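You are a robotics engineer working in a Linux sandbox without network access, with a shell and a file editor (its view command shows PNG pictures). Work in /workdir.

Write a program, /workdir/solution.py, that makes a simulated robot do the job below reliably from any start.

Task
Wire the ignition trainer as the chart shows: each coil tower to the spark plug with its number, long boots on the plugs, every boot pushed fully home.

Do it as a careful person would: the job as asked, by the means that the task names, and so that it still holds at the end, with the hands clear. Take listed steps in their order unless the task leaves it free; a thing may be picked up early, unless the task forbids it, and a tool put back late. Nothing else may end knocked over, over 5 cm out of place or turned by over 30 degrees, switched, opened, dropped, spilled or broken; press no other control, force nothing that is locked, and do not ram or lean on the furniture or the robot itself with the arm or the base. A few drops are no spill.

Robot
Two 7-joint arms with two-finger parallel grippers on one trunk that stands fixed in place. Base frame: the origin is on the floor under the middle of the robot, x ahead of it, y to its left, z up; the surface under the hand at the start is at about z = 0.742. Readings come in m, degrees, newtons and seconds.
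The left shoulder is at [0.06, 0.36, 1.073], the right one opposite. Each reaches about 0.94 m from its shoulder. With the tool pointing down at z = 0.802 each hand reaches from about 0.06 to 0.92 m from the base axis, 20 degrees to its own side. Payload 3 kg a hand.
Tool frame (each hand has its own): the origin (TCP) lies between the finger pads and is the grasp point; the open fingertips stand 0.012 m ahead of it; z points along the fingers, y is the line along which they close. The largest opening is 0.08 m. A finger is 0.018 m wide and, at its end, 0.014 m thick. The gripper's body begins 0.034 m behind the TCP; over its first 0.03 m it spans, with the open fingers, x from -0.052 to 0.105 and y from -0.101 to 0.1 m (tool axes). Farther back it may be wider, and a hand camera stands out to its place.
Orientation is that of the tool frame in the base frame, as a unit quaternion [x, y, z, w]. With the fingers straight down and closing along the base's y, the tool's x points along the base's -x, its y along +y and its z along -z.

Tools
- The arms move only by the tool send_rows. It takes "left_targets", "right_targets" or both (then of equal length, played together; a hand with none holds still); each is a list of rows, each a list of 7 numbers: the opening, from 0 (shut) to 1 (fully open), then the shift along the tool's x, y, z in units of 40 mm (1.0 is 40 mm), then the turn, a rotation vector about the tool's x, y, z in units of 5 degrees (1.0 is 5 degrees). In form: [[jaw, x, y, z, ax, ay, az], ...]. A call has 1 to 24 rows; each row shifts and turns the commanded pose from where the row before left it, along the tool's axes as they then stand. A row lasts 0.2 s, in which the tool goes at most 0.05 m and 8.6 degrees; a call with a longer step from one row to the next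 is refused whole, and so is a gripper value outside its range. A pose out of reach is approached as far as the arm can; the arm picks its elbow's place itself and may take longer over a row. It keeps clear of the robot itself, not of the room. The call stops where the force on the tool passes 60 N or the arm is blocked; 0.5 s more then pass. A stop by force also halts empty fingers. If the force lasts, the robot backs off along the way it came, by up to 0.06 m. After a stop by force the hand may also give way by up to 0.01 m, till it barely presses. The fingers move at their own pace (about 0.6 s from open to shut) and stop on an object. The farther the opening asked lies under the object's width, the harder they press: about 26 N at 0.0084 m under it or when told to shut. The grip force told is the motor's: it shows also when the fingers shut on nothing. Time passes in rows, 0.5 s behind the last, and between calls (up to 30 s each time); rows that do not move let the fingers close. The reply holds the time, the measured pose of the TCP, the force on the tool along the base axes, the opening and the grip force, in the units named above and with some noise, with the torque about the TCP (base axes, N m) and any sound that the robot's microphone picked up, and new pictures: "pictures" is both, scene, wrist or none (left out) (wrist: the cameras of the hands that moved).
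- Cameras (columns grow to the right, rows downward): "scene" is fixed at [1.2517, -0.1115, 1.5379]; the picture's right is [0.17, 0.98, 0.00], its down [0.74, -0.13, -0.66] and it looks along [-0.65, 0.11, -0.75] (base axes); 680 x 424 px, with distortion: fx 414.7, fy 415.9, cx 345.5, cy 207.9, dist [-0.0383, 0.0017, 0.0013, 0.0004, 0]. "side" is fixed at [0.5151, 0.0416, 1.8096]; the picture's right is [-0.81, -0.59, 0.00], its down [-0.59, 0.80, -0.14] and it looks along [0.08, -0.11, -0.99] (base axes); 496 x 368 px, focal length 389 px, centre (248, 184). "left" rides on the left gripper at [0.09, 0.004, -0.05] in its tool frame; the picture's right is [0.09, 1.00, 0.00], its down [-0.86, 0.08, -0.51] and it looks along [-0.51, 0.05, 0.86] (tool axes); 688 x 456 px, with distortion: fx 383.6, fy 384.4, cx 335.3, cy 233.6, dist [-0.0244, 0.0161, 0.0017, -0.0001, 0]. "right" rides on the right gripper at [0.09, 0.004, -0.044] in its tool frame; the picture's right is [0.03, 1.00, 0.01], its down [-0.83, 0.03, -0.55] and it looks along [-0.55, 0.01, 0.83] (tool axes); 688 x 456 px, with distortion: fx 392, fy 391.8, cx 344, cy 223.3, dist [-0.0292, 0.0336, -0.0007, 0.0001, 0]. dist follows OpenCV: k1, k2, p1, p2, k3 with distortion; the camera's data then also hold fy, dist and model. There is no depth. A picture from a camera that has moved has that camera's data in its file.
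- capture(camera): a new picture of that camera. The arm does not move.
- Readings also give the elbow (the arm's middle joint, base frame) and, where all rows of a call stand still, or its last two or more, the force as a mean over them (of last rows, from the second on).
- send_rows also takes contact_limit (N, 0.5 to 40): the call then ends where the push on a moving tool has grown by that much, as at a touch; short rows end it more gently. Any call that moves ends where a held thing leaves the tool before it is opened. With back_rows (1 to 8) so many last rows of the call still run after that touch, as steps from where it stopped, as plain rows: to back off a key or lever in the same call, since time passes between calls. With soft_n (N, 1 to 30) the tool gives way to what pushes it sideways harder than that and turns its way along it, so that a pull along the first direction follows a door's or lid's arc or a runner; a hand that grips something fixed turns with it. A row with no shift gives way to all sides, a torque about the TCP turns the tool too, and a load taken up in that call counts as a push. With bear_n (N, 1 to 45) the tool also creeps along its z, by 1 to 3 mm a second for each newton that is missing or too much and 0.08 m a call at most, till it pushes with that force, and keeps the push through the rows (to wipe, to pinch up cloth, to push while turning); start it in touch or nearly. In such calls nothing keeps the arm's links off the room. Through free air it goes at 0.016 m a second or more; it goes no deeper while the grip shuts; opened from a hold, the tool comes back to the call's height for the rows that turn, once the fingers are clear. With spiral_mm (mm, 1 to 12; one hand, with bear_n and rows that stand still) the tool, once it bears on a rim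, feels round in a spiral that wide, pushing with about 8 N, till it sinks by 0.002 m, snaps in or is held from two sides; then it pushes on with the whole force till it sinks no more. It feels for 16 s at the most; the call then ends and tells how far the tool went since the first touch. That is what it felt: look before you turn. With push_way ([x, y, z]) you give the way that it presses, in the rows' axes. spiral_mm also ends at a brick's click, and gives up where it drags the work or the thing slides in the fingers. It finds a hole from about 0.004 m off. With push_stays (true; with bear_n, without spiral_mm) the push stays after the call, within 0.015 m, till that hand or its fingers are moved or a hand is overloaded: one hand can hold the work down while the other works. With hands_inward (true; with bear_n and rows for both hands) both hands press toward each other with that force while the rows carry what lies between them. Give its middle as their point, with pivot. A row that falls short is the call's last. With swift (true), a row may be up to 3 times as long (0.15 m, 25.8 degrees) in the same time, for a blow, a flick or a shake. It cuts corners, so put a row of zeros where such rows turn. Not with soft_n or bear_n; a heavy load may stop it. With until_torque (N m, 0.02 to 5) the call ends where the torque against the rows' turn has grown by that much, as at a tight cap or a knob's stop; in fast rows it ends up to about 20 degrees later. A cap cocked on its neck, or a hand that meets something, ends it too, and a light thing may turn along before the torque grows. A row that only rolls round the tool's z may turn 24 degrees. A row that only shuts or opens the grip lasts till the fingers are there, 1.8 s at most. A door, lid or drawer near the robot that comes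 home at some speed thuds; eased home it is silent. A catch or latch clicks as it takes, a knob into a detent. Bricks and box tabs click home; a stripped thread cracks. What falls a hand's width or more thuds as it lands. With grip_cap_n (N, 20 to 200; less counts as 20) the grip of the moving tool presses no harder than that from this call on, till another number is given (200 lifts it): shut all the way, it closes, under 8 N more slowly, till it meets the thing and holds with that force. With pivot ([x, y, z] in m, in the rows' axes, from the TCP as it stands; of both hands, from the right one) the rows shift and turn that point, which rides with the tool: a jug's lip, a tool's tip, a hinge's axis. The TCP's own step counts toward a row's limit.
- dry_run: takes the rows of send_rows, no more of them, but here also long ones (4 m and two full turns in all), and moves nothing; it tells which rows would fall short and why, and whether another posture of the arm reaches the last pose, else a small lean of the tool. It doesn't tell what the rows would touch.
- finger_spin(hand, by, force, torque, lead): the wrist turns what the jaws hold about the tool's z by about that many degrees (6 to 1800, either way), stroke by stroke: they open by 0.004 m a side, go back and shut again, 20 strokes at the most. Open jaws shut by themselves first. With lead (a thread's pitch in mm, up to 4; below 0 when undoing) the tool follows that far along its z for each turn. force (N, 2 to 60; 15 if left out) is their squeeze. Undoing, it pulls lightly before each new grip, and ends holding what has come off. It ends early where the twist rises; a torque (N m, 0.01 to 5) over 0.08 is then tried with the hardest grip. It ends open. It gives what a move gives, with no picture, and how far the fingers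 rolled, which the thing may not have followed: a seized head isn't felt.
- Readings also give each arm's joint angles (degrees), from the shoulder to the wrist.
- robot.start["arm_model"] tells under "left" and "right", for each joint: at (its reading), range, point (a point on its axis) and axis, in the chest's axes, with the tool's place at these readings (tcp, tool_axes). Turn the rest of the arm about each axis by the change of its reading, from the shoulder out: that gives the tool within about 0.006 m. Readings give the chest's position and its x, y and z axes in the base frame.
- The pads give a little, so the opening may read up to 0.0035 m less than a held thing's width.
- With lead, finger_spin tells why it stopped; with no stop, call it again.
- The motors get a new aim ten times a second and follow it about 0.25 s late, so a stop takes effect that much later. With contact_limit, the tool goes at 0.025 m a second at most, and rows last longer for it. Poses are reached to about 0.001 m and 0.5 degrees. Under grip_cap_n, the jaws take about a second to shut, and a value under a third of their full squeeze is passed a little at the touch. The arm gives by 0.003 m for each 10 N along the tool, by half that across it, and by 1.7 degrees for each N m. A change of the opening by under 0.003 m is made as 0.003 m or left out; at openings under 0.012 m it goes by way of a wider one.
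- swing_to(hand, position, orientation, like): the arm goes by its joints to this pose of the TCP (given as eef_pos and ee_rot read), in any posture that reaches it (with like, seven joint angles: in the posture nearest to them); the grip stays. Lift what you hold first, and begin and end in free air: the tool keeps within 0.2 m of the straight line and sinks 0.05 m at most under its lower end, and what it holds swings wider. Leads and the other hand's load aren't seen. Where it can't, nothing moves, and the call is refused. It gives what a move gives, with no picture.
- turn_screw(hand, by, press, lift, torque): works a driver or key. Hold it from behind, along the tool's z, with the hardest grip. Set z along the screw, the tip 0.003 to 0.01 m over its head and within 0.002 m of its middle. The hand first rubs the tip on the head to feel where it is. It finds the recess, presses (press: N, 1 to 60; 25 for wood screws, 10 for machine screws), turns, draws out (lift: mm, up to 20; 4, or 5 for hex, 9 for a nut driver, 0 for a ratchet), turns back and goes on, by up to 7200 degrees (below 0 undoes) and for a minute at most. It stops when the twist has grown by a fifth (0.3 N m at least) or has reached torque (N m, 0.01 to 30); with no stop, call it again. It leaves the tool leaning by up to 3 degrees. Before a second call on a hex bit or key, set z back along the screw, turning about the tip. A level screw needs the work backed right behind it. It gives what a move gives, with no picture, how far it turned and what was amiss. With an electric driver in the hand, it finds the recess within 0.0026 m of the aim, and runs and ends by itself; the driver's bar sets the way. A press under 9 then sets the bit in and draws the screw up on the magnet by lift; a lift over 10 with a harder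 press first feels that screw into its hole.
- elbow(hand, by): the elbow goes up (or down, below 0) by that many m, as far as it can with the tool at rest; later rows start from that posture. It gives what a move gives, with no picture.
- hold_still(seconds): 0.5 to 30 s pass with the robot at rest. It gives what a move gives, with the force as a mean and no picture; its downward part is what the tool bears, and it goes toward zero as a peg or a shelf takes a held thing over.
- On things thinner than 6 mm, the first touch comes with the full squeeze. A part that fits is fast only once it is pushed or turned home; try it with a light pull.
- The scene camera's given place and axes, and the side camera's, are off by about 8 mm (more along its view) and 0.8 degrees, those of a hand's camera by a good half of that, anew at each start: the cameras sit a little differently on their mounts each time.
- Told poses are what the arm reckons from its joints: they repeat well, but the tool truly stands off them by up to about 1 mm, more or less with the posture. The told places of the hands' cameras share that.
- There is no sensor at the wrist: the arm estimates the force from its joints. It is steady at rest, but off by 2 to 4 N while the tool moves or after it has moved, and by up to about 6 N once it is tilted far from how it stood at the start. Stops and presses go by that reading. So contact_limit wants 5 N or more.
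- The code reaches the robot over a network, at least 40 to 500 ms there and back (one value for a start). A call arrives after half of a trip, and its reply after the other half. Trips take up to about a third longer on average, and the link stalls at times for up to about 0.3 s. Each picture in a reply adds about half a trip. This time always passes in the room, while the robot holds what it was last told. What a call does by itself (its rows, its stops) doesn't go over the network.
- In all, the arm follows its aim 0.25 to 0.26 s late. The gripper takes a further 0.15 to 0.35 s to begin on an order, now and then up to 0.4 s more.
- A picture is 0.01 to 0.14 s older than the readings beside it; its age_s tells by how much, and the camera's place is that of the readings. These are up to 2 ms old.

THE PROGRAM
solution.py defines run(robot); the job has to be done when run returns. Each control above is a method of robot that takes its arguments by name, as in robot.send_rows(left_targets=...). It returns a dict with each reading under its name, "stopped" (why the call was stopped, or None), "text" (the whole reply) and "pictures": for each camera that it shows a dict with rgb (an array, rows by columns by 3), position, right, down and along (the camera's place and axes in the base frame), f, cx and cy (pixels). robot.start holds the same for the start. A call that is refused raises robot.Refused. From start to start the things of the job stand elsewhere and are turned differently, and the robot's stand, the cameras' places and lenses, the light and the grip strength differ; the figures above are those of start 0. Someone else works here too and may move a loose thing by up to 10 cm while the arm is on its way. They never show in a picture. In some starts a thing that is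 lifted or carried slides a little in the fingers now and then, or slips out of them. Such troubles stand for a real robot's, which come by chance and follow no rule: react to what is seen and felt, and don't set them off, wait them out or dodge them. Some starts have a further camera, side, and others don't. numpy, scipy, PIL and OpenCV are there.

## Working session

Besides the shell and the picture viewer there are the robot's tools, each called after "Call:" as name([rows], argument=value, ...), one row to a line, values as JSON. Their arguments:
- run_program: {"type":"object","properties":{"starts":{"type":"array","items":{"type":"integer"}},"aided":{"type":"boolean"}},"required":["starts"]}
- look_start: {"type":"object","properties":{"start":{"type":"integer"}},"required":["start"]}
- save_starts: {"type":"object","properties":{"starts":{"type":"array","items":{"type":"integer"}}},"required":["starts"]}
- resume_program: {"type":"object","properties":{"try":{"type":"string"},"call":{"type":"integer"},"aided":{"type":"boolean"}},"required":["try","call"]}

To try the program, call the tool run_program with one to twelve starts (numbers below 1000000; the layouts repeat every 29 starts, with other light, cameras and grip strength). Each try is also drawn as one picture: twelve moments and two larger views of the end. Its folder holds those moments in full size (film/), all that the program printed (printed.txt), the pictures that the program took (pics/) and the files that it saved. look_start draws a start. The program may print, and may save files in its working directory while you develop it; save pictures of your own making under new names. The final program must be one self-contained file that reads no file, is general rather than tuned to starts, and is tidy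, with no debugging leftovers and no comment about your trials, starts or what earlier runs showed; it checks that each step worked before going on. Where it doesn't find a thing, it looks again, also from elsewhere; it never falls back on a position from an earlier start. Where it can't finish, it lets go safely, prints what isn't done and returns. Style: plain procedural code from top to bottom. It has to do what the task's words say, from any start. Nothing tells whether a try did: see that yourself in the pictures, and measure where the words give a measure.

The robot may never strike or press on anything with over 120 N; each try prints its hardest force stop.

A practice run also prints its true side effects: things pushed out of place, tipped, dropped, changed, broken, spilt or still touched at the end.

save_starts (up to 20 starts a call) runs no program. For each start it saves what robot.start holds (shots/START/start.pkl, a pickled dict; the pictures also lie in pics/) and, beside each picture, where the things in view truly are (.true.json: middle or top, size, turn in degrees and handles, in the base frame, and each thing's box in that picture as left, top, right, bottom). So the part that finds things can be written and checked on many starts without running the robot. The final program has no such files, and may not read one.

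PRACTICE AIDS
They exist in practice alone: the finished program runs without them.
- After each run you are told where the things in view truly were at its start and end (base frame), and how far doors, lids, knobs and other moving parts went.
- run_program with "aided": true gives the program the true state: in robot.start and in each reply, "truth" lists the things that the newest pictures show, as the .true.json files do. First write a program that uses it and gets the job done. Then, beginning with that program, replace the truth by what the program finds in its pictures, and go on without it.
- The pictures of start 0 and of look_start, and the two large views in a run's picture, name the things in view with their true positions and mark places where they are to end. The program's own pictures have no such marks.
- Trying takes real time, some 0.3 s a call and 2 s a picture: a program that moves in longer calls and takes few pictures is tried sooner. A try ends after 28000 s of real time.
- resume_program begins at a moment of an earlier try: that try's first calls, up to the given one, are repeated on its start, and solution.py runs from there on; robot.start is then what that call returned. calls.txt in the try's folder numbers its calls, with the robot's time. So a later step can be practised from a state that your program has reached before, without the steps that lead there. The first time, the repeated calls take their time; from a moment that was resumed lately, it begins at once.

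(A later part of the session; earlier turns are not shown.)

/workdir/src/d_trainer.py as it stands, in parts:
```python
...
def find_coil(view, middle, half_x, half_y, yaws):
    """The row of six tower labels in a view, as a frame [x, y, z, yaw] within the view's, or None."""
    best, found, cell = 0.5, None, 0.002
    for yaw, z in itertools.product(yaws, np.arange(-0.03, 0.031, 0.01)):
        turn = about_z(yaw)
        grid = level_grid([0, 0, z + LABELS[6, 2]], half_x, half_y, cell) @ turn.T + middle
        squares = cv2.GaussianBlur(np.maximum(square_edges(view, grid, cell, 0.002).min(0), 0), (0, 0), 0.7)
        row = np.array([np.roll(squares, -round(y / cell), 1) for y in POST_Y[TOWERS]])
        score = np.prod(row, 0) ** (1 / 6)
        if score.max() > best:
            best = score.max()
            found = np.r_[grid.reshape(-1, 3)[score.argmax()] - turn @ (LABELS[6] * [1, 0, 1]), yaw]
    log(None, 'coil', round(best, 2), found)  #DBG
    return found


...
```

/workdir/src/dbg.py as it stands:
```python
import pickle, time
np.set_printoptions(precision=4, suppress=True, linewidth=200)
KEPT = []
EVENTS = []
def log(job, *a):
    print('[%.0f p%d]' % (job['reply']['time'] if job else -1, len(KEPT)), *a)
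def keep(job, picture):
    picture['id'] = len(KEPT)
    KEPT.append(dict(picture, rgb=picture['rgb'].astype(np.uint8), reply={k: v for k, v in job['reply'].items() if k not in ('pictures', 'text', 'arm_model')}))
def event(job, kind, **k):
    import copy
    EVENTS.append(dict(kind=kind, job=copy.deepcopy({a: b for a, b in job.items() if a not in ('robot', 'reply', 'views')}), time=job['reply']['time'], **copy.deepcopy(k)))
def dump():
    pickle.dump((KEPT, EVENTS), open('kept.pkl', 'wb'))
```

```bash
cd /workdir/src; head -22 ../runs/007_start17/printed.txt | cut -c1-260 | tail -9; sed -i 's/best, found, cell = 0.5, None/best, found, cell = 0.35, None/' d_trainer.py; cat a_head.py dbg.py b_motion.py c_camera.py d_trainer.py t_collect.py > ../solution.py
```

```text
[35 p10] fit [12, 12, 8, 10, 9, 9, 11, 10, 9, 8] [0.1316 0.3517 0.6671] [ 0.5567 -0.065   0.7332 -0.1269 -0.0077  0.0026 -0.0033  0.5773  0.0844  0.1439 -0.0019  0.0005 -0.0004  0.3693 -0.2182 -0.103 ]
[8.7, -18.8, -0.4, 140.7, 3.2, 82.7, 7.5] [-7.1, -23.2, -3.3, 142.5, -5.5, 85.5, -8.3]
(0.26, -0.3) 0 0.169 -62 [46 p14] dry right right hand would fall short: row 2, 3 (row 2: joint 2, 4 at its end (1 is at the shoulder); short by 0.069 m and 6.0 degrees; no clear posture reaches the last pose from here; it does with the tool turned by [-15.0, 
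(0.26, -0.3) 90 0.169 28 [46 p14] dry right right hand would fall short: row 3, 4, 5 (row 3: the arm would meet the robot's body; short by 0.028 m and 10.0 degrees; another posture of the arm reaches the last pose)
(0.26, -0.3) 170 0.169 108 [46 p14] dry right right hand would fall short: row 4, 5, 6, 7 (row 4: the arm would meet the robot's body; short by 0.033 m and 21.0 degrees; another posture of the arm reaches the last pose)
(0.3, -0.3) 0 0.199 -59 [46 p14] dry right right hand would fall short: row 2 (row 2: the arm would meet the robot's body; short by 0.026 m and 2.0 degrees; another posture of the arm reaches the last pose)
(0.3, -0.3) 90 0.199 31 [46 p14] dry right right hand would fall short: row 4, 5 (row 4: the arm would meet the robot's body; short by 0.036 m and 13.0 degrees; another posture of the arm reaches the last pose)
(0.3, -0.3) 170 0.199 111 [46 p14] dry right right hand would fall short: row 5, 6, 7 (row 5: joint 2, 4 at its end (1 is at the shoulder); short by 0.037 m and 24.0 degrees; another posture of the arm reaches the last pose)
(0.33, -0.3) 0 0.223 -58 [46 p14] dry right every row is in reach
```

Call:
run_program(starts=[1,2,4,5,6,7,8,19])

```text
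start 1: the program ran to its end; ended at 57 s after 27 calls; force stops 0; side effects: none; picture: runs/008_start1/film.png
truly, at the start (base frame, m): ignition lead middle [0.331, 0.322, 0.752]; long boot middle [0.277, 0.212, 0.756], turned -167.0 degrees; short boot middle [0.327, 0.187, 0.758], turned 146.0 degrees; ignition lead middle [0.454, -0.05, 0.759]; long boot middle [0.365, 0.034, 0.756], turned -143.0 degrees; short boot middle [0.375, 0.054, 0.759], turned -113.0 degrees; ignition lead middle [0.334, -0.345, 0.752]; long boot middle [0.307, -0.223, 0.756], turned -150.0 degrees; short boot middle [0.355, -0.213, 0.758], turned 148.0 degrees; ignition lead middle [0.564, 0.347, 0.752]; long boot middle [0.475, 0.261, 0.756], turned -167.0 degrees; short boot middle [0.509, 0.225, 0.758], turned 115.0 degrees; ignition lead middle [0.491, -0.051, 0.758]; long boot middle [0.536, -0.161, 0.757], turned 20.0 degrees; short boot middle [0.567, -0.157, 0.759], turned 9.0 degrees; ignition lead middle [0.571, -0.399, 0.752]
truly, at the end (base frame, m): ignition lead middle [0.331, 0.322, 0.752]; long boot middle [0.277, 0.212, 0.756], turned -167.0 degrees; short boot middle [0.327, 0.187, 0.758], turned 146.0 degrees; ignition lead middle [0.454, -0.05, 0.759]; long boot middle [0.365, 0.034, 0.756], turned -143.0 degrees; short boot middle [0.375, 0.054, 0.759], turned -113.0 degrees; ignition lead middle [0.334, -0.345, 0.752]; long boot middle [0.307, -0.223, 0.756], turned -150.0 degrees; short boot middle [0.355, -0.213, 0.758], turned 148.0 degrees; ignition lead middle [0.564, 0.347, 0.752]; long boot middle [0.475, 0.261, 0.756], turned -167.0 degrees; short boot middle [0.509, 0.225, 0.758], turned 115.0 degrees; ignition lead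 middle [0.491, -0.051, 0.758]; long boot middle [0.536, -0.161, 0.757], turned 20.0 degrees; short boot middle [0.567, -0.157, 0.759], turned 9.0 degrees; ignition lead middle [0.571, -0.399, 0.752]
[-1 p2] coil 0.79 [ 0.5725 -0.0254  0.     -3.    ]
[-1 p10] coil 1.06 [ 0.     -0.0017  0.      2.    ]
[-1 p10] coil 0.88 [-0.022 -0.004  0.02   0.   ]
[-1 p10] coil 1.1 [-0.0019 -0.0038  0.      2.    ]
[-1 p10] coil 1.04 [ 0.002  -0.0017  0.      2.    ]
[-1 p10] coil 1.05 [-0.0061  0.002   0.      2.    ]
[-1 p10] coil 1.15 [-0.004   0.0001  0.      2.    ]
[-1 p10] coil 0.85 [-0.0118 -0.0062  0.01    2.    ]
[-1 p10] coil 0.9 [-0.016  0.     0.01   0.   ]
[-1 p10] coil 0.79 [-0.006  0.006  0.01   0.   ]
[-1 p10] coil 1.0 [-0.012  -0.0022  0.02    2.    ]
[44 p10] fit [6, 6, 6, 6, 6, 6, 6, 6, 6, 6] [0.1674 0.5408 1.1184] [ 0.5672 -0.0275  0.7474 -1.9986 -0.0045  0.0014 -0.0081  0.2555  0.274   0.2475 -0.0009  0.0007  0.0112 -0.5457 -0.2737  0.0722]
[44 p10] fit [12, 12, 8, 10, 9, 8, 8, 9, 8, 8] [0.1751 0.6409 1.6888] [ 0.5672 -0.0274  0.7475 -1.9319 -0.0042  0.0017 -0.0077  0.3148  0.2223  0.1565 -0.0006  0.0007  0.0112 -0.5603 -0.2973  0.0362]
[44 p10] fit [12, 12, 8, 10, 9, 8, 9, 9, 8, 8] [0.1909 0.5566 1.29  ] [ 0.5672 -0.0275  0.7475 -1.9284 -0.0042  0.0017 -0.0077  0.3103  0.2154  0.1494 -0.0007  0.0008  0.0112 -0.5572 -0.2916  0.0311]
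[-1.6, -15.0, 0.5, 130.4, -0.8, 89.7, -2.9] [2.2, -19.7, -5.2, 139.8, -1.7, 85.3, 0.2]

start 2: the program ran to its end; ended at 46 s after 27 calls; force stops 0; side effects: none; picture: runs/008_start2/film.png
truly, at the start (base frame, m): ignition lead middle [0.634, 0.35, 0.744]; long boot middle [0.552, 0.252, 0.745], turned 153.0 degrees; short boot middle [0.611, 0.217, 0.748], turned -179.0 degrees; ignition lead middle [0.445, 0.014, 0.739]; long boot middle [0.523, 0.125, 0.745], turned -51.0 degrees; short boot middle [0.586, 0.022, 0.747], turned -74.0 degrees; ignition lead middle [0.474, -0.366, 0.741]; long boot middle [0.442, -0.246, 0.745], turned -148.0 degrees; short boot middle [0.489, -0.233, 0.746], turned 150.0 degrees; ignition lead middle [0.681, 0.308, 0.741]; long boot middle [0.698, 0.185, 0.745], turned -126.0 degrees; short boot middle [0.747, 0.192, 0.746], turned 163.0 degrees; ignition lead middle [0.734, -0.121, 0.741]; long boot middle [0.677, -0.23, 0.745], turned 130.0 degrees; short boot middle [0.72, -0.254, 0.746], turned 88.0 degrees; ignition lead middle [0.668, -0.226, 0.747]
truly, at the end (base frame, m): ignition lead middle [0.634, 0.35, 0.744]; long boot middle [0.552, 0.252, 0.745], turned 153.0 degrees; short boot middle [0.611, 0.217, 0.748], turned -179.0 degrees; ignition lead middle [0.445, 0.014, 0.739]; long boot middle [0.523, 0.125, 0.745], turned -51.0 degrees; short boot middle [0.586, 0.022, 0.747], turned -74.0 degrees; ignition lead middle [0.474, -0.366, 0.741]; long boot middle [0.442, -0.246, 0.745], turned -148.0 degrees; short boot middle [0.489, -0.233, 0.746], turned 150.0 degrees; ignition lead middle [0.681, 0.308, 0.741]; long boot middle [0.698, 0.185, 0.745], turned -126.0 degrees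; short boot middle [0.747, 0.192, 0.746], turned 163.0 degrees; ignition lead middle [0.734, -0.121, 0.741]; long boot middle [0.677, -0.23, 0.745], turned 130.0 degrees; short boot middle [0.72, -0.254, 0.746], turned 88.0 degrees; ignition lead middle [0.668, -0.226, 0.747]
[-1 p2] coil 0.93 [  0.7438  -0.0441   0.     -12.    ]
[-1 p10] coil 0.93 [0. 0. 0. 0.]
[-1 p10] coil 0.8 [ 0.014 -0.002 -0.01   0.   ]
[-1 p10] coil 1.04 [0.01  0.004 0.    0.   ]
[-1 p10] coil 0.61 [0. 0. 0. 0.]
[-1 p10] coil 1.13 [ 0.008 -0.004  0.     0.   ]
[-1 p10] coil 0.35 None
[-1 p10] coil 0.96 [ 0.016  0.    -0.01   0.   ]
[-1 p10] coil 0.92 [ 0.022 -0.002 -0.01   0.   ]
[-1 p10] coil 1.01 [ 0.018 -0.006 -0.01   0.   ]
[-1 p10] coil 0.97 [ 0.02  0.   -0.02  0.  ]
[35 p10] fit [6, 6, 6, 6, 6, 0, 6, 6, 6, 6] [0.1384 0.3485 0.5031] [  0.7571  -0.049    0.7355 -12.1435  -0.0016  -0.0016   0.0023  -0.365    0.1094  -0.209   -0.0007  -0.002   -0.0118   0.0363  -0.0628  -0.3765]
[35 p10] fit [11, 11, 10, 9, 9, 5, 10, 10, 9, 9] [0.1304 0.4732 1.2092] [  0.7572  -0.049    0.7355 -12.2166  -0.0018  -0.0015   0.0024  -0.3668   0.1479  -0.1507  -0.001   -0.002   -0.0116   0.0416  -0.0094  -0.3181]
[35 p10] fit [11, 11, 10, 9, 9, 5, 9, 10, 9, 8] [0.1387 0.4558 0.8673] [  0.7572  -0.049    0.7354 -12.215   -0.0018  -0.0015   0.0024  -0.3626   0.1458  -0.1435  -0.0011  -0.0021  -0.0116   0.0328   0.0035  -0.3068]
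[6.9, 21.7, -2.4, 80.0, -2.7, 102.8, -8.1] [1.6, 4.2, -6.9, 108.3, 3.4, 92.2, 6.5]

start 4: the program ran to its end; ended at 48 s after 27 calls; force stops 0; side effects: none; picture: runs/008_start4/film.png
truly, at the start (base frame, m): ignition lead middle [0.439, 0.295, 0.748]; long boot middle [0.345, 0.208, 0.752], turned -144.0 degrees; short boot middle [0.404, 0.166, 0.753], turned 114.0 degrees; ignition lead middle [0.406, -0.077, 0.748]; long boot middle [0.326, 0.019, 0.752], turned -120.0 degrees; short boot middle [0.39, 0.061, 0.753], turned 127.0 degrees; ignition lead middle [0.407, -0.436, 0.763]; long boot middle [0.366, -0.322, 0.752], turned 18.0 degrees; short boot middle [0.397, -0.306, 0.754], turned 0.0 degrees; ignition lead middle [0.565, 0.283, 0.748]; long boot middle [0.519, 0.169, 0.752], turned -17.0 degrees; short boot middle [0.563, 0.148, 0.753], turned 92.0 degrees; ignition lead middle [0.485, 0.105, 0.748]; long boot middle [0.448, -0.006, 0.752], turned -64.0 degrees; short boot middle [0.49, -0.032, 0.753], turned 81.0 degrees; ignition lead middle [0.473, -0.457, 0.758]
truly, at the end (base frame, m): ignition lead middle [0.439, 0.295, 0.748]; long boot middle [0.345, 0.208, 0.752], turned -144.0 degrees; short boot middle [0.404, 0.166, 0.753], turned 114.0 degrees; ignition lead middle [0.406, -0.077, 0.748]; long boot middle [0.326, 0.019, 0.752], turned -120.0 degrees; short boot middle [0.39, 0.061, 0.753], turned 127.0 degrees; ignition lead middle [0.407, -0.436, 0.763]; long boot middle [0.366, -0.322, 0.752], turned 18.0 degrees; short boot middle [0.397, -0.306, 0.754], turned 0.0 degrees; ignition lead middle [0.565, 0.283, 0.748]; long boot middle [0.519, 0.169, 0.752], turned -17.0 degrees; short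 boot middle [0.563, 0.148, 0.753], turned 92.0 degrees; ignition lead middle [0.485, 0.105, 0.748]; long boot middle [0.448, -0.006, 0.752], turned -64.0 degrees; short boot middle [0.49, -0.032, 0.753], turned 81.0 degrees; ignition lead middle [0.473, -0.457, 0.758]
[-1 p2] coil 0.79 [ 0.5922 -0.0073  0.01    6.    ]
[-1 p10] coil 1.1 [ 0.      0.0017  0.     -2.    ]
[-1 p10] coil 0.85 [-0.0001 -0.0023  0.01   -2.    ]
[-1 p10] coil 1.24 [ 0.0063  0.0095  0.     -2.    ]
[-1 p10] coil 0.8 [ 0.0058 -0.0045 -0.01   -2.    ]
[-1 p10] coil 1.26 [ 0.0036 -0.0104  0.     -2.    ]
[-1 p10] coil 0.95 [ 0.0059 -0.0025  0.     -2.    ]
[-1 p10] coil 0.89 [ 0.0099 -0.0026  0.     -2.    ]
[-1 p10] coil 0.95 [ 0.004  -0.0004  0.     -2.    ]
[-1 p10] coil 0.96 [ 0.0141  0.0033  0.     -2.    ]
[-1 p10] coil 0.98 [ 0.01   -0.0006  0.01   -2.    ]
[36 p10] fit [6, 6, 6, 6, 6, 6, 6, 6, 6, 6] [0.1441 0.4216 0.7293] [ 0.6063 -0.0088  0.7431  4.3074 -0.003   0.0041  0.0108 -0.1704  0.4346  0.2622 -0.0021 -0.0023  0.0125 -0.0033 -0.2212  0.3289]
[36 p10] fit [12, 12, 11, 10, 9, 9, 10, 10, 9, 8] [0.1653 0.5066 0.8666] [ 0.6064 -0.0088  0.7435  4.4785 -0.0025  0.0044  0.011  -0.1089  0.3389  0.0794 -0.0018 -0.0016  0.0117  0.0775 -0.2836  0.2041]
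[36 p10] fit [12, 12, 11, 10, 9, 9, 10, 10, 9, 8] [0.1528 0.4508 0.7903] [ 0.6064 -0.0088  0.7434  4.4751 -0.0025  0.0044  0.0111 -0.1046  0.3413  0.0781 -0.0017 -0.0017  0.0117  0.0599 -0.2934  0.2039]
[4.9, -23.9, -1.8, 140.8, 2.4, 87.5, 7.0] [-2.5, -10.3, -0.8, 121.8, -3.4, 93.2, -7.0]

start 5: the program ran to its end; ended at 59 s after 27 calls; force stops 0; side effects: none; picture: runs/008_start5/film.png
truly, at the start (base frame, m): ignition lead middle [0.562, 0.297, 0.752]; long boot middle [0.527, 0.178, 0.756], turned -137.0 degrees; short boot middle [0.574, 0.165, 0.757], turned 145.0 degrees; ignition lead middle [0.603, -0.068, 0.752]; long boot middle [0.547, 0.042, 0.756], turned -127.0 degrees; short boot middle [0.59, 0.065, 0.757], turned 118.0 degrees; ignition lead middle [0.521, -0.422, 0.752]; long boot middle [0.474, -0.306, 0.756], turned -141.0 degrees; short boot middle [0.52, -0.288, 0.757], turned 157.0 degrees; ignition lead middle [0.805, 0.243, 0.756]; long boot middle [0.723, 0.154, 0.756], turned 141.0 degrees; short boot middle [0.753, 0.121, 0.763], turned 143.0 degrees; ignition lead middle [0.719, 0.037, 0.752]; long boot middle [0.657, -0.072, 0.756], turned -109.0 degrees; short boot middle [0.7, -0.096, 0.757], turned 124.0 degrees; ignition lead middle [0.639, -0.297, 0.752]
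truly, at the end (base frame, m): ignition lead middle [0.562, 0.297, 0.752]; long boot middle [0.527, 0.178, 0.756], turned -137.0 degrees; short boot middle [0.574, 0.165, 0.757], turned 145.0 degrees; ignition lead middle [0.603, -0.068, 0.752]; long boot middle [0.547, 0.042, 0.756], turned -127.0 degrees; short boot middle [0.59, 0.065, 0.757], turned 118.0 degrees; ignition lead middle [0.521, -0.422, 0.752]; long boot middle [0.474, -0.306, 0.756], turned -141.0 degrees; short boot middle [0.52, -0.288, 0.757], turned 157.0 degrees; ignition lead middle [0.805, 0.243, 0.756]; long boot middle [0.723, 0.154, 0.756], turned 141.0 degrees; short boot middle [0.753, 0.121, 0.763], turned 143.0 degrees; ignition lead middle [0.719, 0.037, 0.752]; long boot middle [0.657, -0.072, 0.756], turned -109.0 degrees; short boot middle [0.7, -0.096, 0.757], turned 124.0 degrees; ignition lead middle [0.639, -0.297, 0.752]
[-1 p2] coil 0.35 None
[-1 p2] coil 0.84 [ 0.78   -0.0808  0.01   -6.    ]
[-1 p10] coil 0.35 None
[-1 p10] coil 0.84 [0. 0. 0. 0.]
[-1 p10] coil 1.09 [-0.008  0.002 -0.01   0.   ]
[-1 p10] coil 1.11 [-0.01  -0.002 -0.01   0.   ]
[-1 p10] coil 1.01 [-0.008 -0.006 -0.01   0.   ]
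[-1 p10] coil 0.35 None
[-1 p10] coil 1.17 [-0.002  0.     0.     0.   ]
[-1 p10] coil 1.01 [-0.002 -0.004  0.     0.   ]
[-1 p10] coil 1.25 [-0.004 -0.006  0.     0.   ]
[-1 p10] coil 1.12 [-0.002 -0.004  0.     0.   ]
[46 p10] fit [0, 6, 6, 6, 6, 0, 6, 6, 6, 6] [0.124  0.3165 3.6528] [ 0.7756 -0.0817  0.7471 -6.3442 -0.0031  0.0055  0.0006 -0.2997  0.5387 -0.0737  0.0034 -0.0047  0.0009  0.1459 -0.2267  0.4034]
[46 p10] fit [7, 9, 9, 10, 9, 0, 9, 10, 9, 8] [0.1339 0.3879 1.2081] [ 0.7756 -0.0817  0.7472 -6.2697 -0.0017  0.0046  0.0013 -0.477   0.257  -0.0574  0.0034 -0.0045  0.0005  0.1893 -0.2262  0.3597]
[46 p10] fit [9, 9, 9, 10, 8, 0, 9, 10, 9, 9] [0.1434 0.3603 0.7697] [ 0.7756 -0.0817  0.7474 -6.2642 -0.0018  0.0047  0.0013 -0.4891  0.2698 -0.0705  0.0034 -0.0042  0.0003  0.2054 -0.2307  0.344 ]
[10.3, 30.9, -9.0, 69.0, 3.0, 105.1, -4.8] [-2.5, 14.7, -10.0, 84.0, 0.0, 106.3, -6.5]

start 6: the program ran to its end; ended at 55 s after 27 calls; force stops 0; side effects: none; picture: runs/008_start6/film.png
truly, at the start (base frame, m): ignition lead middle [0.474, 0.346, 0.75]; long boot middle [0.374, 0.27, 0.751], turned 166.0 degrees; short boot middle [0.409, 0.23, 0.751], turned 134.0 degrees; ignition lead middle [0.319, -0.03, 0.745]; long boot middle [0.335, 0.093, 0.749], turned -169.0 degrees; short boot middle [0.362, 0.093, 0.751], turned 145.0 degrees; ignition lead middle [0.374, -0.332, 0.745]; long boot middle [0.291, -0.226, 0.749], turned -141.0 degrees; short boot middle [0.409, -0.195, 0.751], turned 106.0 degrees; ignition lead middle [0.51, 0.357, 0.75]; long boot middle [0.515, 0.233, 0.752], turned -153.0 degrees; short boot middle [0.559, 0.234, 0.751], turned -168.0 degrees; ignition lead middle [0.419, 0.055, 0.745]; long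 boot middle [0.421, -0.073, 0.749], turned 27.0 degrees; short boot middle [0.466, -0.053, 0.751], turned -165.0 degrees; ignition lead middle [0.467, -0.386, 0.745]
truly, at the end (base frame, m): ignition lead middle [0.474, 0.346, 0.75]; long boot middle [0.374, 0.27, 0.751], turned 166.0 degrees; short boot middle [0.409, 0.23, 0.751], turned 134.0 degrees; ignition lead middle [0.319, -0.03, 0.745]; long boot middle [0.335, 0.093, 0.749], turned -169.0 degrees; short boot middle [0.362, 0.093, 0.751], turned 145.0 degrees; ignition lead middle [0.374, -0.332, 0.745]; long boot middle [0.291, -0.226, 0.749], turned -141.0 degrees; short boot middle [0.409, -0.195, 0.751], turned 106.0 degrees; ignition lead middle [0.51, 0.357, 0.75]; long boot middle [0.515, 0.233, 0.752], turned -153.0 degrees; short boot middle [0.559, 0.234, 0.751], turned -168.0 degrees; ignition lead middle [0.419, 0.055, 0.745]; long boot middle [0.421, -0.073, 0.749], turned 27.0 degrees; short boot middle [0.466, -0.053, 0.751], turned -165.0 degrees; ignition lead middle [0.467, -0.386, 0.745]
[-1 p2] coil 1.09 [ 0.5745 -0.0255  0.     -3.    ]
[-1 p10] coil 1.09 [0. 0. 0. 0.]
[-1 p10] coil 0.98 [ 0.016 -0.008  0.     0.   ]
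[-1 p10] coil 1.03 [0.008 0.008 0.    0.   ]
[-1 p10] coil 1.13 [ 0.008 -0.004 -0.01   0.   ]
[-1 p10] coil 1.31 [ 0.004 -0.014  0.     0.   ]
[-1 p10] coil 1.23 [ 0.004 -0.004  0.     0.   ]
[-1 p10] coil 1.11 [ 0.016 -0.008  0.     0.   ]
[-1 p10] coil 1.26 [ 0.014 -0.008  0.     0.   ]
[-1 p10] coil 1.32 [ 0.016 -0.008  0.     0.   ]
[-1 p10] coil 1.29 [ 0.016 -0.008  0.     0.   ]
[42 p10] fit [6, 6, 6, 6, 6, 6, 6, 6, 6, 6] [0.1023 0.2894 0.6022] [ 0.5907 -0.0336  0.7401 -2.5805 -0.0015  0.0086  0.0048 -0.4106 -0.046  -0.2287  0.0011 -0.0021  0.0006 -0.3201 -0.0123 -0.2834]
[42 p10] fit [12, 12, 9, 10, 9, 9, 11, 10, 9, 9] [0.0903 0.3619 0.7308] [ 0.5908 -0.0336  0.7401 -2.6278 -0.0016  0.0089  0.0047 -0.3944 -0.0329 -0.1771  0.0011 -0.002   0.0006 -0.3083 -0.025  -0.2169]
[42 p10] fit [12, 12, 8, 10, 9, 9, 11, 10, 9, 9] [0.082  0.3458 0.6847] [ 0.5908 -0.0336  0.7401 -2.6227 -0.0016  0.0088  0.0046 -0.3987 -0.0322 -0.1907  0.0011 -0.002   0.0006 -0.2948 -0.0138 -0.2186]
[-4.9, -17.7, 2.8, 129.3, -1.1, 93.3, -4.4] [1.5, -22.3, -7.4, 142.5, -3.5, 84.7, -1.1]

start 7: the program ran to its end; ended at 49 s after 27 calls; force stops 0; side effects: none; picture: runs/008_start7/film.png
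truly, at the start (base frame, m): ignition lead middle [0.425, 0.3, 0.737]; long boot middle [0.398, 0.178, 0.741], turned -134.0 degrees; short boot middle [0.446, 0.168, 0.742], turned 148.0 degrees; ignition lead middle [0.416, -0.083, 0.737]; long boot middle [0.436, 0.039, 0.741], turned -146.0 degrees; short boot middle [0.484, 0.031, 0.742], turned 115.0 degrees; ignition lead middle [0.484, -0.386, 0.737]; long boot middle [0.428, -0.274, 0.741], turned -136.0 degrees; short boot middle [0.472, -0.253, 0.742], turned 162.0 degrees; ignition lead middle [0.605, 0.207, 0.737]; long boot middle [0.623, 0.085, 0.741], turned 6.0 degrees; short boot middle [0.671, 0.091, 0.742], turned 170.0 degrees; ignition lead middle [0.605, 0.034, 0.737]; long boot middle [0.622, -0.086, 0.741], turned -122.0 degrees; short boot middle [0.671, -0.084, 0.742], turned 119.0 degrees; ignition lead middle [0.591, -0.41, 0.737]
truly, at the end (base frame, m): ignition lead middle [0.425, 0.3, 0.737]; long boot middle [0.398, 0.178, 0.741], turned -134.0 degrees; short boot middle [0.446, 0.168, 0.742], turned 148.0 degrees; ignition lead middle [0.416, -0.083, 0.737]; long boot middle [0.436, 0.039, 0.741], turned -146.0 degrees; short boot middle [0.484, 0.031, 0.742], turned 115.0 degrees; ignition lead middle [0.484, -0.386, 0.737]; long boot middle [0.428, -0.274, 0.741], turned -136.0 degrees; short boot middle [0.472, -0.253, 0.742], turned 162.0 degrees; ignition lead middle [0.605, 0.207, 0.737]; long boot middle [0.623, 0.085, 0.741], turned 6.0 degrees; short boot middle [0.671, 0.091, 0.742], turned 170.0 degrees; ignition lead middle [0.605, 0.034, 0.737]; long boot middle [0.622, -0.086, 0.741], turned -122.0 degrees; short boot middle [0.671, -0.084, 0.742], turned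 119.0 degrees; ignition lead middle [0.591, -0.41, 0.737]
[-1 p2] coil 0.88 [ 0.7024 -0.0079 -0.02    3.    ]
[-1 p10] coil 0.88 [0. 0. 0. 0.]
[-1 p10] coil 0.85 [-0.008 -0.004  0.02   0.   ]
[-1 p10] coil 0.99 [ 0.    -0.002  0.     0.   ]
[-1 p10] coil 0.85 [0.002 0.    0.    0.   ]
[-1 p10] coil 0.91 [-0.006 -0.002  0.     0.   ]
[-1 p10] coil 1.03 [-0.01   0.004  0.01   0.   ]
[-1 p10] coil 1.15 [-0.002 -0.002  0.01   0.   ]
[-1 p10] coil 0.92 [ 0.004 -0.002  0.01   0.   ]
[-1 p10] coil 1.08 [ 0.    -0.006  0.01   0.   ]
[-1 p10] coil 1.27 [ 0.    -0.004  0.01   0.   ]
[37 p10] fit [6, 6, 6, 6, 6, 6, 6, 6, 6, 6] [0.2201 0.7751 1.1437] [ 0.7001 -0.0116  0.7319  3.4424 -0.0028  0.0056 -0.0031 -0.0002 -0.3515 -0.5442  0.0006 -0.0015 -0.0048  0.3732 -0.3543 -0.2396]
[37 p10] fit [10, 12, 8, 9, 9, 8, 8, 10, 8, 9] [0.2307 0.8641 1.268 ] [ 0.7001 -0.0117  0.7324  3.3268 -0.003   0.006  -0.0035  0.0157 -0.3271 -0.4922  0.0004 -0.0011 -0.0043  0.4328 -0.2692 -0.0695]
[37 p10] fit [10, 12, 8, 9, 9, 8, 8, 10, 8, 9] [0.2775 0.7887 1.2897] [ 0.7001 -0.0116  0.7323  3.3397 -0.003   0.006  -0.0035  0.0298 -0.3245 -0.4907  0.0004 -0.0012 -0.0043  0.418  -0.2717 -0.0845]
[7.5, -2.1, -10.4, 118.8, -0.4, 88.4, 0.5] [6.6, 10.0, -9.5, 107.2, -1.3, 87.8, -6.5]

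start 8: the program ran to its end; ended at 47 s after 27 calls; force stops 0; side effects: none; picture: runs/008_start8/film.png
truly, at the start (base frame, m): ignition lead middle [0.382, 0.156, 0.751]; long boot middle [0.362, 0.034, 0.755], turned -134.0 degrees; short boot middle [0.426, 0.027, 0.757], turned 175.0 degrees; ignition lead middle [0.352, -0.273, 0.753]; long boot middle [0.382, -0.209, 0.756], turned -83.0 degrees; short boot middle [0.378, -0.163, 0.762], turned 18.0 degrees; ignition lead middle [0.427, -0.547, 0.755]; long boot middle [0.367, -0.44, 0.756], turned 21.0 degrees; short boot middle [0.384, -0.424, 0.758], turned 15.0 degrees; ignition lead middle [0.63, 0.162, 0.755]; long boot middle [0.591, 0.054, 0.755], turned 157.0 degrees; short boot middle [0.617, 0.028, 0.758], turned -175.0 degrees; ignition lead middle [0.577, -0.14, 0.751]; long boot middle [0.469, -0.199, 0.755], turned 164.0 degrees; short boot middle [0.522, -0.268, 0.757], turned 73.0 degrees; ignition lead middle [0.51, -0.556, 0.756]
truly, at the end (base frame, m): ignition lead middle [0.382, 0.156, 0.751]; long boot middle [0.362, 0.034, 0.755], turned -134.0 degrees; short boot middle [0.426, 0.027, 0.757], turned 175.0 degrees; ignition lead middle [0.352, -0.273, 0.753]; long boot middle [0.382, -0.209, 0.756], turned -83.0 degrees; short boot middle [0.378, -0.163, 0.762], turned 18.0 degrees; ignition lead middle [0.427, -0.547, 0.755]; long boot middle [0.367, -0.44, 0.756], turned 21.0 degrees; short boot middle [0.384, -0.424, 0.758], turned 15.0 degrees; ignition lead middle [0.63, 0.162, 0.755]; long boot middle [0.591, 0.054, 0.755], turned 157.0 degrees; short boot middle [0.617, 0.028, 0.758], turned -175.0 degrees; ignition lead middle [0.577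, -0.14, 0.751]; long boot middle [0.469, -0.199, 0.755], turned 164.0 degrees; short boot middle [0.522, -0.268, 0.757], turned 73.0 degrees; ignition lead middle [0.51, -0.556, 0.756]
[-1 p2] coil 0.89 [ 0.6446 -0.1651  0.      3.    ]
[-1 p10] coil 0.89 [0. 0. 0. 0.]
[-1 p10] coil 1.1 [0.004 0.    0.01  0.   ]
[-1 p10] coil 1.16 [0. 0. 0. 0.]
[-1 p10] coil 1.07 [0.002 0.    0.    0.   ]
[-1 p10] coil 1.22 [0. 0. 0. 0.]
[-1 p10] coil 0.81 [-0.002  0.002  0.     0.   ]
[-1 p10] coil 0.99 [0.002 0.    0.01  0.   ]
[-1 p10] coil 0.94 [ 0.    -0.002  0.01   0.   ]
[-1 p10] coil 1.14 [ 0.002 -0.004  0.01   0.   ]
[-1 p10] coil 1.19 [ 0.004 -0.002  0.01   0.   ]
[37 p10] fit [6, 6, 6, 6, 6, 6, 6, 6, 6, 6] [0.2224 0.6374 1.3869] [ 0.6445 -0.1659  0.7466  2.2688 -0.0017 -0.0001 -0.0072 -0.6029  0.2941  0.6721 -0.0005 -0.0053  0.0002  0.1791  0.0754  0.5753]
[37 p10] fit [12, 12, 11, 9, 8, 8, 9, 10, 8, 8] [0.2243 0.7879 1.5649] [ 0.6444 -0.1658  0.7467  2.4477 -0.001   0.0006 -0.0063 -0.4425  0.1397  0.504  -0.0003 -0.0047 -0.0002  0.2655  0.0497  0.4108]
[37 p10] fit [12, 12, 10, 10, 9, 8, 9, 10, 8, 8] [0.2186 0.7603 1.5833] [ 0.6444 -0.1657  0.7467  2.4533 -0.0009  0.0007 -0.0063 -0.4083  0.1248  0.4749 -0.0001 -0.0047 -0.0001  0.2671  0.0351  0.4112]
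[22.4, -7.5, -3.4, 126.2, 8.5, 84.6, 18.7] [-19.2, 1.4, 2.6, 113.5, -8.0, 89.2, -17.2]

start 19: the program ran to its end; ended at 46 s after 27 calls; force stops 0; side effects: none; picture: runs/008_start19/film.png
truly, at the start (base frame, m): ignition lead middle [0.422, 0.325, 0.735]; long boot middle [0.37, 0.212, 0.739], turned -146.0 degrees; short boot middle [0.414, 0.192, 0.741], turned 136.0 degrees; ignition lead middle [0.449, -0.13, 0.739]; long boot middle [0.441, -0.016, 0.743], turned -99.0 degrees; short boot middle [0.423, -0.053, 0.741], turned 47.0 degrees; ignition lead middle [0.443, -0.367, 0.735]; long boot middle [0.421, -0.244, 0.739], turned -153.0 degrees; short boot middle [0.47, -0.236, 0.741], turned 145.0 degrees; ignition lead middle [0.625, 0.247, 0.735]; long boot middle [0.586, 0.132, 0.739], turned -140.0 degrees; short boot middle [0.631, 0.112, 0.741], turned 93.0 degrees; ignition lead middle [0.559, -0.028, 0.735]; long boot middle [0.532, -0.149, 0.739], turned -148.0 degrees; short boot middle [0.577, -0.161, 0.741], turned 107.0 degrees; ignition lead middle [0.551, -0.349, 0.735]
truly, at the end (base frame, m): ignition lead middle [0.422, 0.325, 0.735]; long boot middle [0.37, 0.212, 0.739], turned -146.0 degrees; short boot middle [0.414, 0.192, 0.741], turned 136.0 degrees; ignition lead middle [0.449, -0.13, 0.739]; long boot middle [0.441, -0.016, 0.743], turned -99.0 degrees; short boot middle [0.423, -0.053, 0.741], turned 47.0 degrees; ignition lead middle [0.443, -0.367, 0.735]; long boot middle [0.421, -0.244, 0.739], turned -153.0 degrees; short boot middle [0.47, -0.236, 0.741], turned 145.0 degrees; ignition lead middle [0.625, 0.247, 0.735]; long boot middle [0.586, 0.132, 0.739], turned -140.0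 degrees; short boot middle [0.631, 0.112, 0.741], turned 93.0 degrees; ignition lead middle [0.559, -0.028, 0.735]; long boot middle [0.532, -0.149, 0.739], turned -148.0 degrees; short boot middle [0.577, -0.161, 0.741], turned 107.0 degrees; ignition lead middle [0.551, -0.349, 0.735]
[-1 p2] coil 1.11 [ 0.6462 -0.0429 -0.02    3.    ]
[-1 p10] coil 1.11 [0. 0. 0. 0.]
[-1 p10] coil 0.93 [0.006 0.002 0.01  0.   ]
[-1 p10] coil 1.15 [0.004 0.002 0.    0.   ]
[-1 p10] coil 1.11 [0.008 0.    0.    0.   ]
[-1 p10] coil 0.9 [ 0.006 -0.002  0.     0.   ]
[-1 p10] coil 1.0 [-0.002  0.002  0.01   0.   ]
[-1 p10] coil 0.96 [0.006 0.002 0.01  0.   ]
[-1 p10] coil 0.96 [0.004 0.002 0.01  0.   ]
[-1 p10] coil 1.18 [0.006 0.002 0.01  0.   ]
[-1 p10] coil 1.14 [0.006 0.002 0.01  0.   ]
[35 p10] fit [6, 6, 6, 6, 6, 6, 6, 6, 6, 6] [0.1612 0.4307 1.2701] [ 0.6517 -0.0418  0.7301  3.6608  0.001   0.0035 -0.0024 -0.5164  0.1156 -0.3576 -0.0015 -0.0008  0.0031  0.0028  0.2324  0.0267]
[35 p10] fit [12, 12, 10, 10, 8, 9, 10, 9, 8, 9] [0.158  0.523  1.4003] [ 0.6518 -0.0417  0.73    3.6021  0.0008  0.0035 -0.0026 -0.5136  0.1433 -0.3626 -0.0013 -0.0008  0.0031  0.0217  0.2194  0.1138]
[35 p10] fit [12, 12, 10, 9, 8, 9, 10, 9, 8, 9] [0.1719 0.4897 1.0809] [ 0.6518 -0.0417  0.7301  3.6097  0.0008  0.0037 -0.0026 -0.4955  0.1415 -0.3779 -0.0013 -0.0008  0.0031  0.0179  0.2093  0.1056]
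[11.7, -8.2, -4.4, 135.7, 4.0, 77.2, 9.0] [2.8, -4.0, -5.7, 116.7, -3.3, 92.0, -5.9]
```

```bash
cd /workdir; ls; ls src runs; wc -l src/*; cat src/a_head.py src/dbg.py src/b_motion.py
```

```text
cal4.pkl
dev.py
m1.py
m2.py
m3.py
m4.py
mont.py
pics
runs
shots
solution.py
src
start0
v
x1.py
x2.py
x3.py
x3lib.py
x4.py
x5.py
xlib.py
runs:
002_start4
003_start4
004_start4
005_start4
006_start4
007_start0
007_start17
008_start1
008_start19
008_start2
008_start4
008_start5
008_start6
008_start7
008_start8

src:
a_head.py
b_motion.py
c_camera.py
d_trainer.py
dbg.py
t_collect.py
   41 src/a_head.py
  111 src/b_motion.py
   66 src/c_camera.py
  113 src/d_trainer.py
   14 src/dbg.py
   20 src/t_collect.py
  365 total
"""Wire the ignition trainer: each coil tower to the spark plug with the same number.

The number labels give the trainer's place and calibrate the hand cameras. Then, lead by
lead, the cables are traced in pictures from above, a long boot is pushed on a plug, and the
short boot at the other end of that cable is pushed on the tower with the plug's number.

Lengths are in metres, angles in degrees. Places are in the trainer's frame: the origin is on
the table under the middle of the tower tips, x is the way that boots go on, z is up.
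A pose is [x, y, z, yaw, pitch, roll]; with all three angles 0 the fingers point down and
the hand's camera looks toward +x.
"""
import itertools

import cv2
import numpy as np
from scipy import ndimage
from scipy.optimize import least_squares, linear_sum_assignment
from scipy.spatial import cKDTree
from scipy.spatial.transform import Rotation

# The trainer. Its twelve posts are six plugs and then six towers, each from left to right.
POST_Y = np.array([0.3, 0.24, 0.18, -0.18, -0.24, -0.3, 0.102, 0.064, 0.019, -0.019, -0.064, -0.102])
POST_Z = 0.0525
PLUGS, TOWERS = range(6), range(6, 12)
LABELS = np.c_[[0.0578] * 6 + [0.05] * 6, POST_Y, [0.079] * 6 + [0.077] * 6]
LABEL_SIDE = 0.024

# The leads. For a boot: its length, its radius, how far from its tail it is gripped, the x of
# its post's tip, and how far it goes over that tip.
LONG = {"name": "long", "length": 0.058, "radius": 0.0085, "grip": 0.027, "tip": -0.0125, "depth": 0.031}
SHORT = {"name": "short", "length": 0.038, "radius": 0.0095, "grip": 0.025, "tip": 0.0, "depth": 0.017}
CABLE_LENGTH = 0.42
CABLE_RADIUS = 0.0035

# The robot.
SIDES = {"left": 1, "right": -1}
ROUGH_TABLE_Z = 0.742
FULL_OPENING = 0.08
FINGERTIP = 0.012


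import pickle, time
np.set_printoptions(precision=4, suppress=True, linewidth=200)
KEPT = []
EVENTS = []
def log(job, *a):
    print('[%.0f p%d]' % (job['reply']['time'] if job else -1, len(KEPT)), *a)
def keep(job, picture):
    picture['id'] = len(KEPT)
    KEPT.append(dict(picture, rgb=picture['rgb'].astype(np.uint8), reply={k: v for k, v in job['reply'].items() if k not in ('pictures', 'text', 'arm_model')}))
def event(job, kind, **k):
    import copy
    EVENTS.append(dict(kind=kind, job=copy.deepcopy({a: b for a, b in job.items() if a not in ('robot', 'reply', 'views')}), time=job['reply']['time'], **copy.deepcopy(k)))
def dump():
    pickle.dump((KEPT, EVENTS), open('kept.pkl', 'wb'))
# ---------------------------------------------------------------- moving the arms

def unit(vectors):
    return vectors / np.maximum(np.linalg.norm(vectors, axis=-1, keepdims=True), 1e-12)


def heading(yaw, rise=0.0):
    """Unit vectors with that yaw, rising by that angle."""
    yaw, rise = np.broadcast_arrays(np.radians(yaw), np.radians(rise))
    return np.stack([np.cos(yaw) * np.cos(rise), np.sin(yaw) * np.cos(rise), np.sin(rise)], -1)


def yaw_of(vector):
    return float(np.degrees(np.arctan2(vector[1], vector[0])))


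def about_z(yaw):
    return Rotation.from_euler("z", yaw, degrees=True).as_matrix()


def tool_axes(pose):
    lean = Rotation.from_euler("ZXY", [pose[3], pose[5], -pose[4]], degrees=True)
    return lean.as_matrix() * [-1, 1, -1]


def from_base(frame, point):
    """A point of the base frame in a frame that is given as [x, y, z, yaw]."""
    return (np.asarray(point) - frame[:3]) @ about_z(frame[3])


def wrist_turn(job, hand, pose):
    """About how far the last joint stands from the middle of its range at that pose."""
    middle = yaw_of(pose[:3] - from_base(job["frame"], job["shoulder"][hand])) - 45 * SIDES[hand]
    return (pose[3] - middle + 180) % 360 - 180, middle


def unwound(job, hand, pose):
    """The pose, with the yaw at which the last joint is within its range."""
    pose = np.array(pose, float)
    pose[3] = sum(wrist_turn(job, hand, pose))
    return pose


def stretch(job, hand, pose):
    """The distance from the shoulder to the wrist at that pose."""
    along = tool_axes(pose)[:, 2]
    arm = pose[:3] - 0.207 * along - from_base(job["frame"], job["shoulder"][hand])
    return np.linalg.norm(arm - 0.088 * unit(arm - along * (arm @ along)))


def pose_of(job, hand):
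    axes = about_z(-job["frame"][3]) @ Rotation.from_quat(job["reply"][hand + "_ee_rot"]).as_matrix()
    yaw, roll, pitch = Rotation.from_matrix(axes * [-1, 1, -1]).as_euler("ZXY", degrees=True)
    return unwound(job, hand, [*from_base(job["frame"], job["reply"][hand + "_eef_pos"]), yaw, -pitch, roll])


def raised(pose, by):
    return np.asarray(pose) + [0, 0, by, 0, 0, 0]


def rows_through(job, hand, poses, step):
    """Rows that lead from where the hand is through the poses, at most step apart."""
    rows, here = [], pose_of(job, hand)
    for pose in poses:
        way = unwound(job, hand, pose) - here
        count = int(np.ceil(max(np.linalg.norm(way[:3]) / step, np.abs(way[3:]).sum() / (step * 180), 0.5)))
        for _ in range(count):
            axes, here = tool_axes(here), here + way / count
            turn = Rotation.from_matrix(axes.T @ tool_axes(here)).as_rotvec(degrees=True)
            rows.append([job["jaw"][hand], *(way[:3] @ axes / count / 0.04).tolist(), *(turn / 5).tolist()])
    return rows


def still_rows(job, hand, count):
    return [[job["jaw"][hand], 0, 0, 0, 0, 0, 0]] * count


def send(job, rows, **options):
    """Play the rows of one hand or both. True if nothing stopped them."""
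    count = max(len(part) for part in rows.values())
    rows = {hand: part + still_rows(job, hand, count - len(part)) for hand, part in rows.items()}
    for first in range(0, count, 24):
        targets = {hand + "_targets": part[first:first + 24] for hand, part in rows.items()}
        job["reply"] = job["robot"].send_rows(**targets, **options)
        if job["reply"]["stopped"]:
            log(job, 'STOP', job["reply"]["stopped"])  #DBG
            return False
    return True


def move(job, hand, *poses, step=0.045, **options):
    return send(job, {hand: rows_through(job, hand, poses, step)}, **options)


def move_both(job, poses):
    return send(job, {hand: rows_through(job, hand, [pose], 0.045) for hand, pose in poses.items()})


def set_jaw(job, hand, opening):
    """Open or shut the fingers, and give the gap at which they end."""
    job["jaw"][hand] = float(opening / FULL_OPENING)
    send(job, {hand: still_rows(job, hand, 2)})
    return job["reply"][hand + "_finger_gap"]


def can_follow(job, hand, *poses):
    reply = job["robot"].dry_run(**{hand + "_targets": rows_through(job, hand, poses, 0.2)})
    log(job, 'dry', hand, reply["text"])  #DBG
    return hand + " hand would fall short" not in reply
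```

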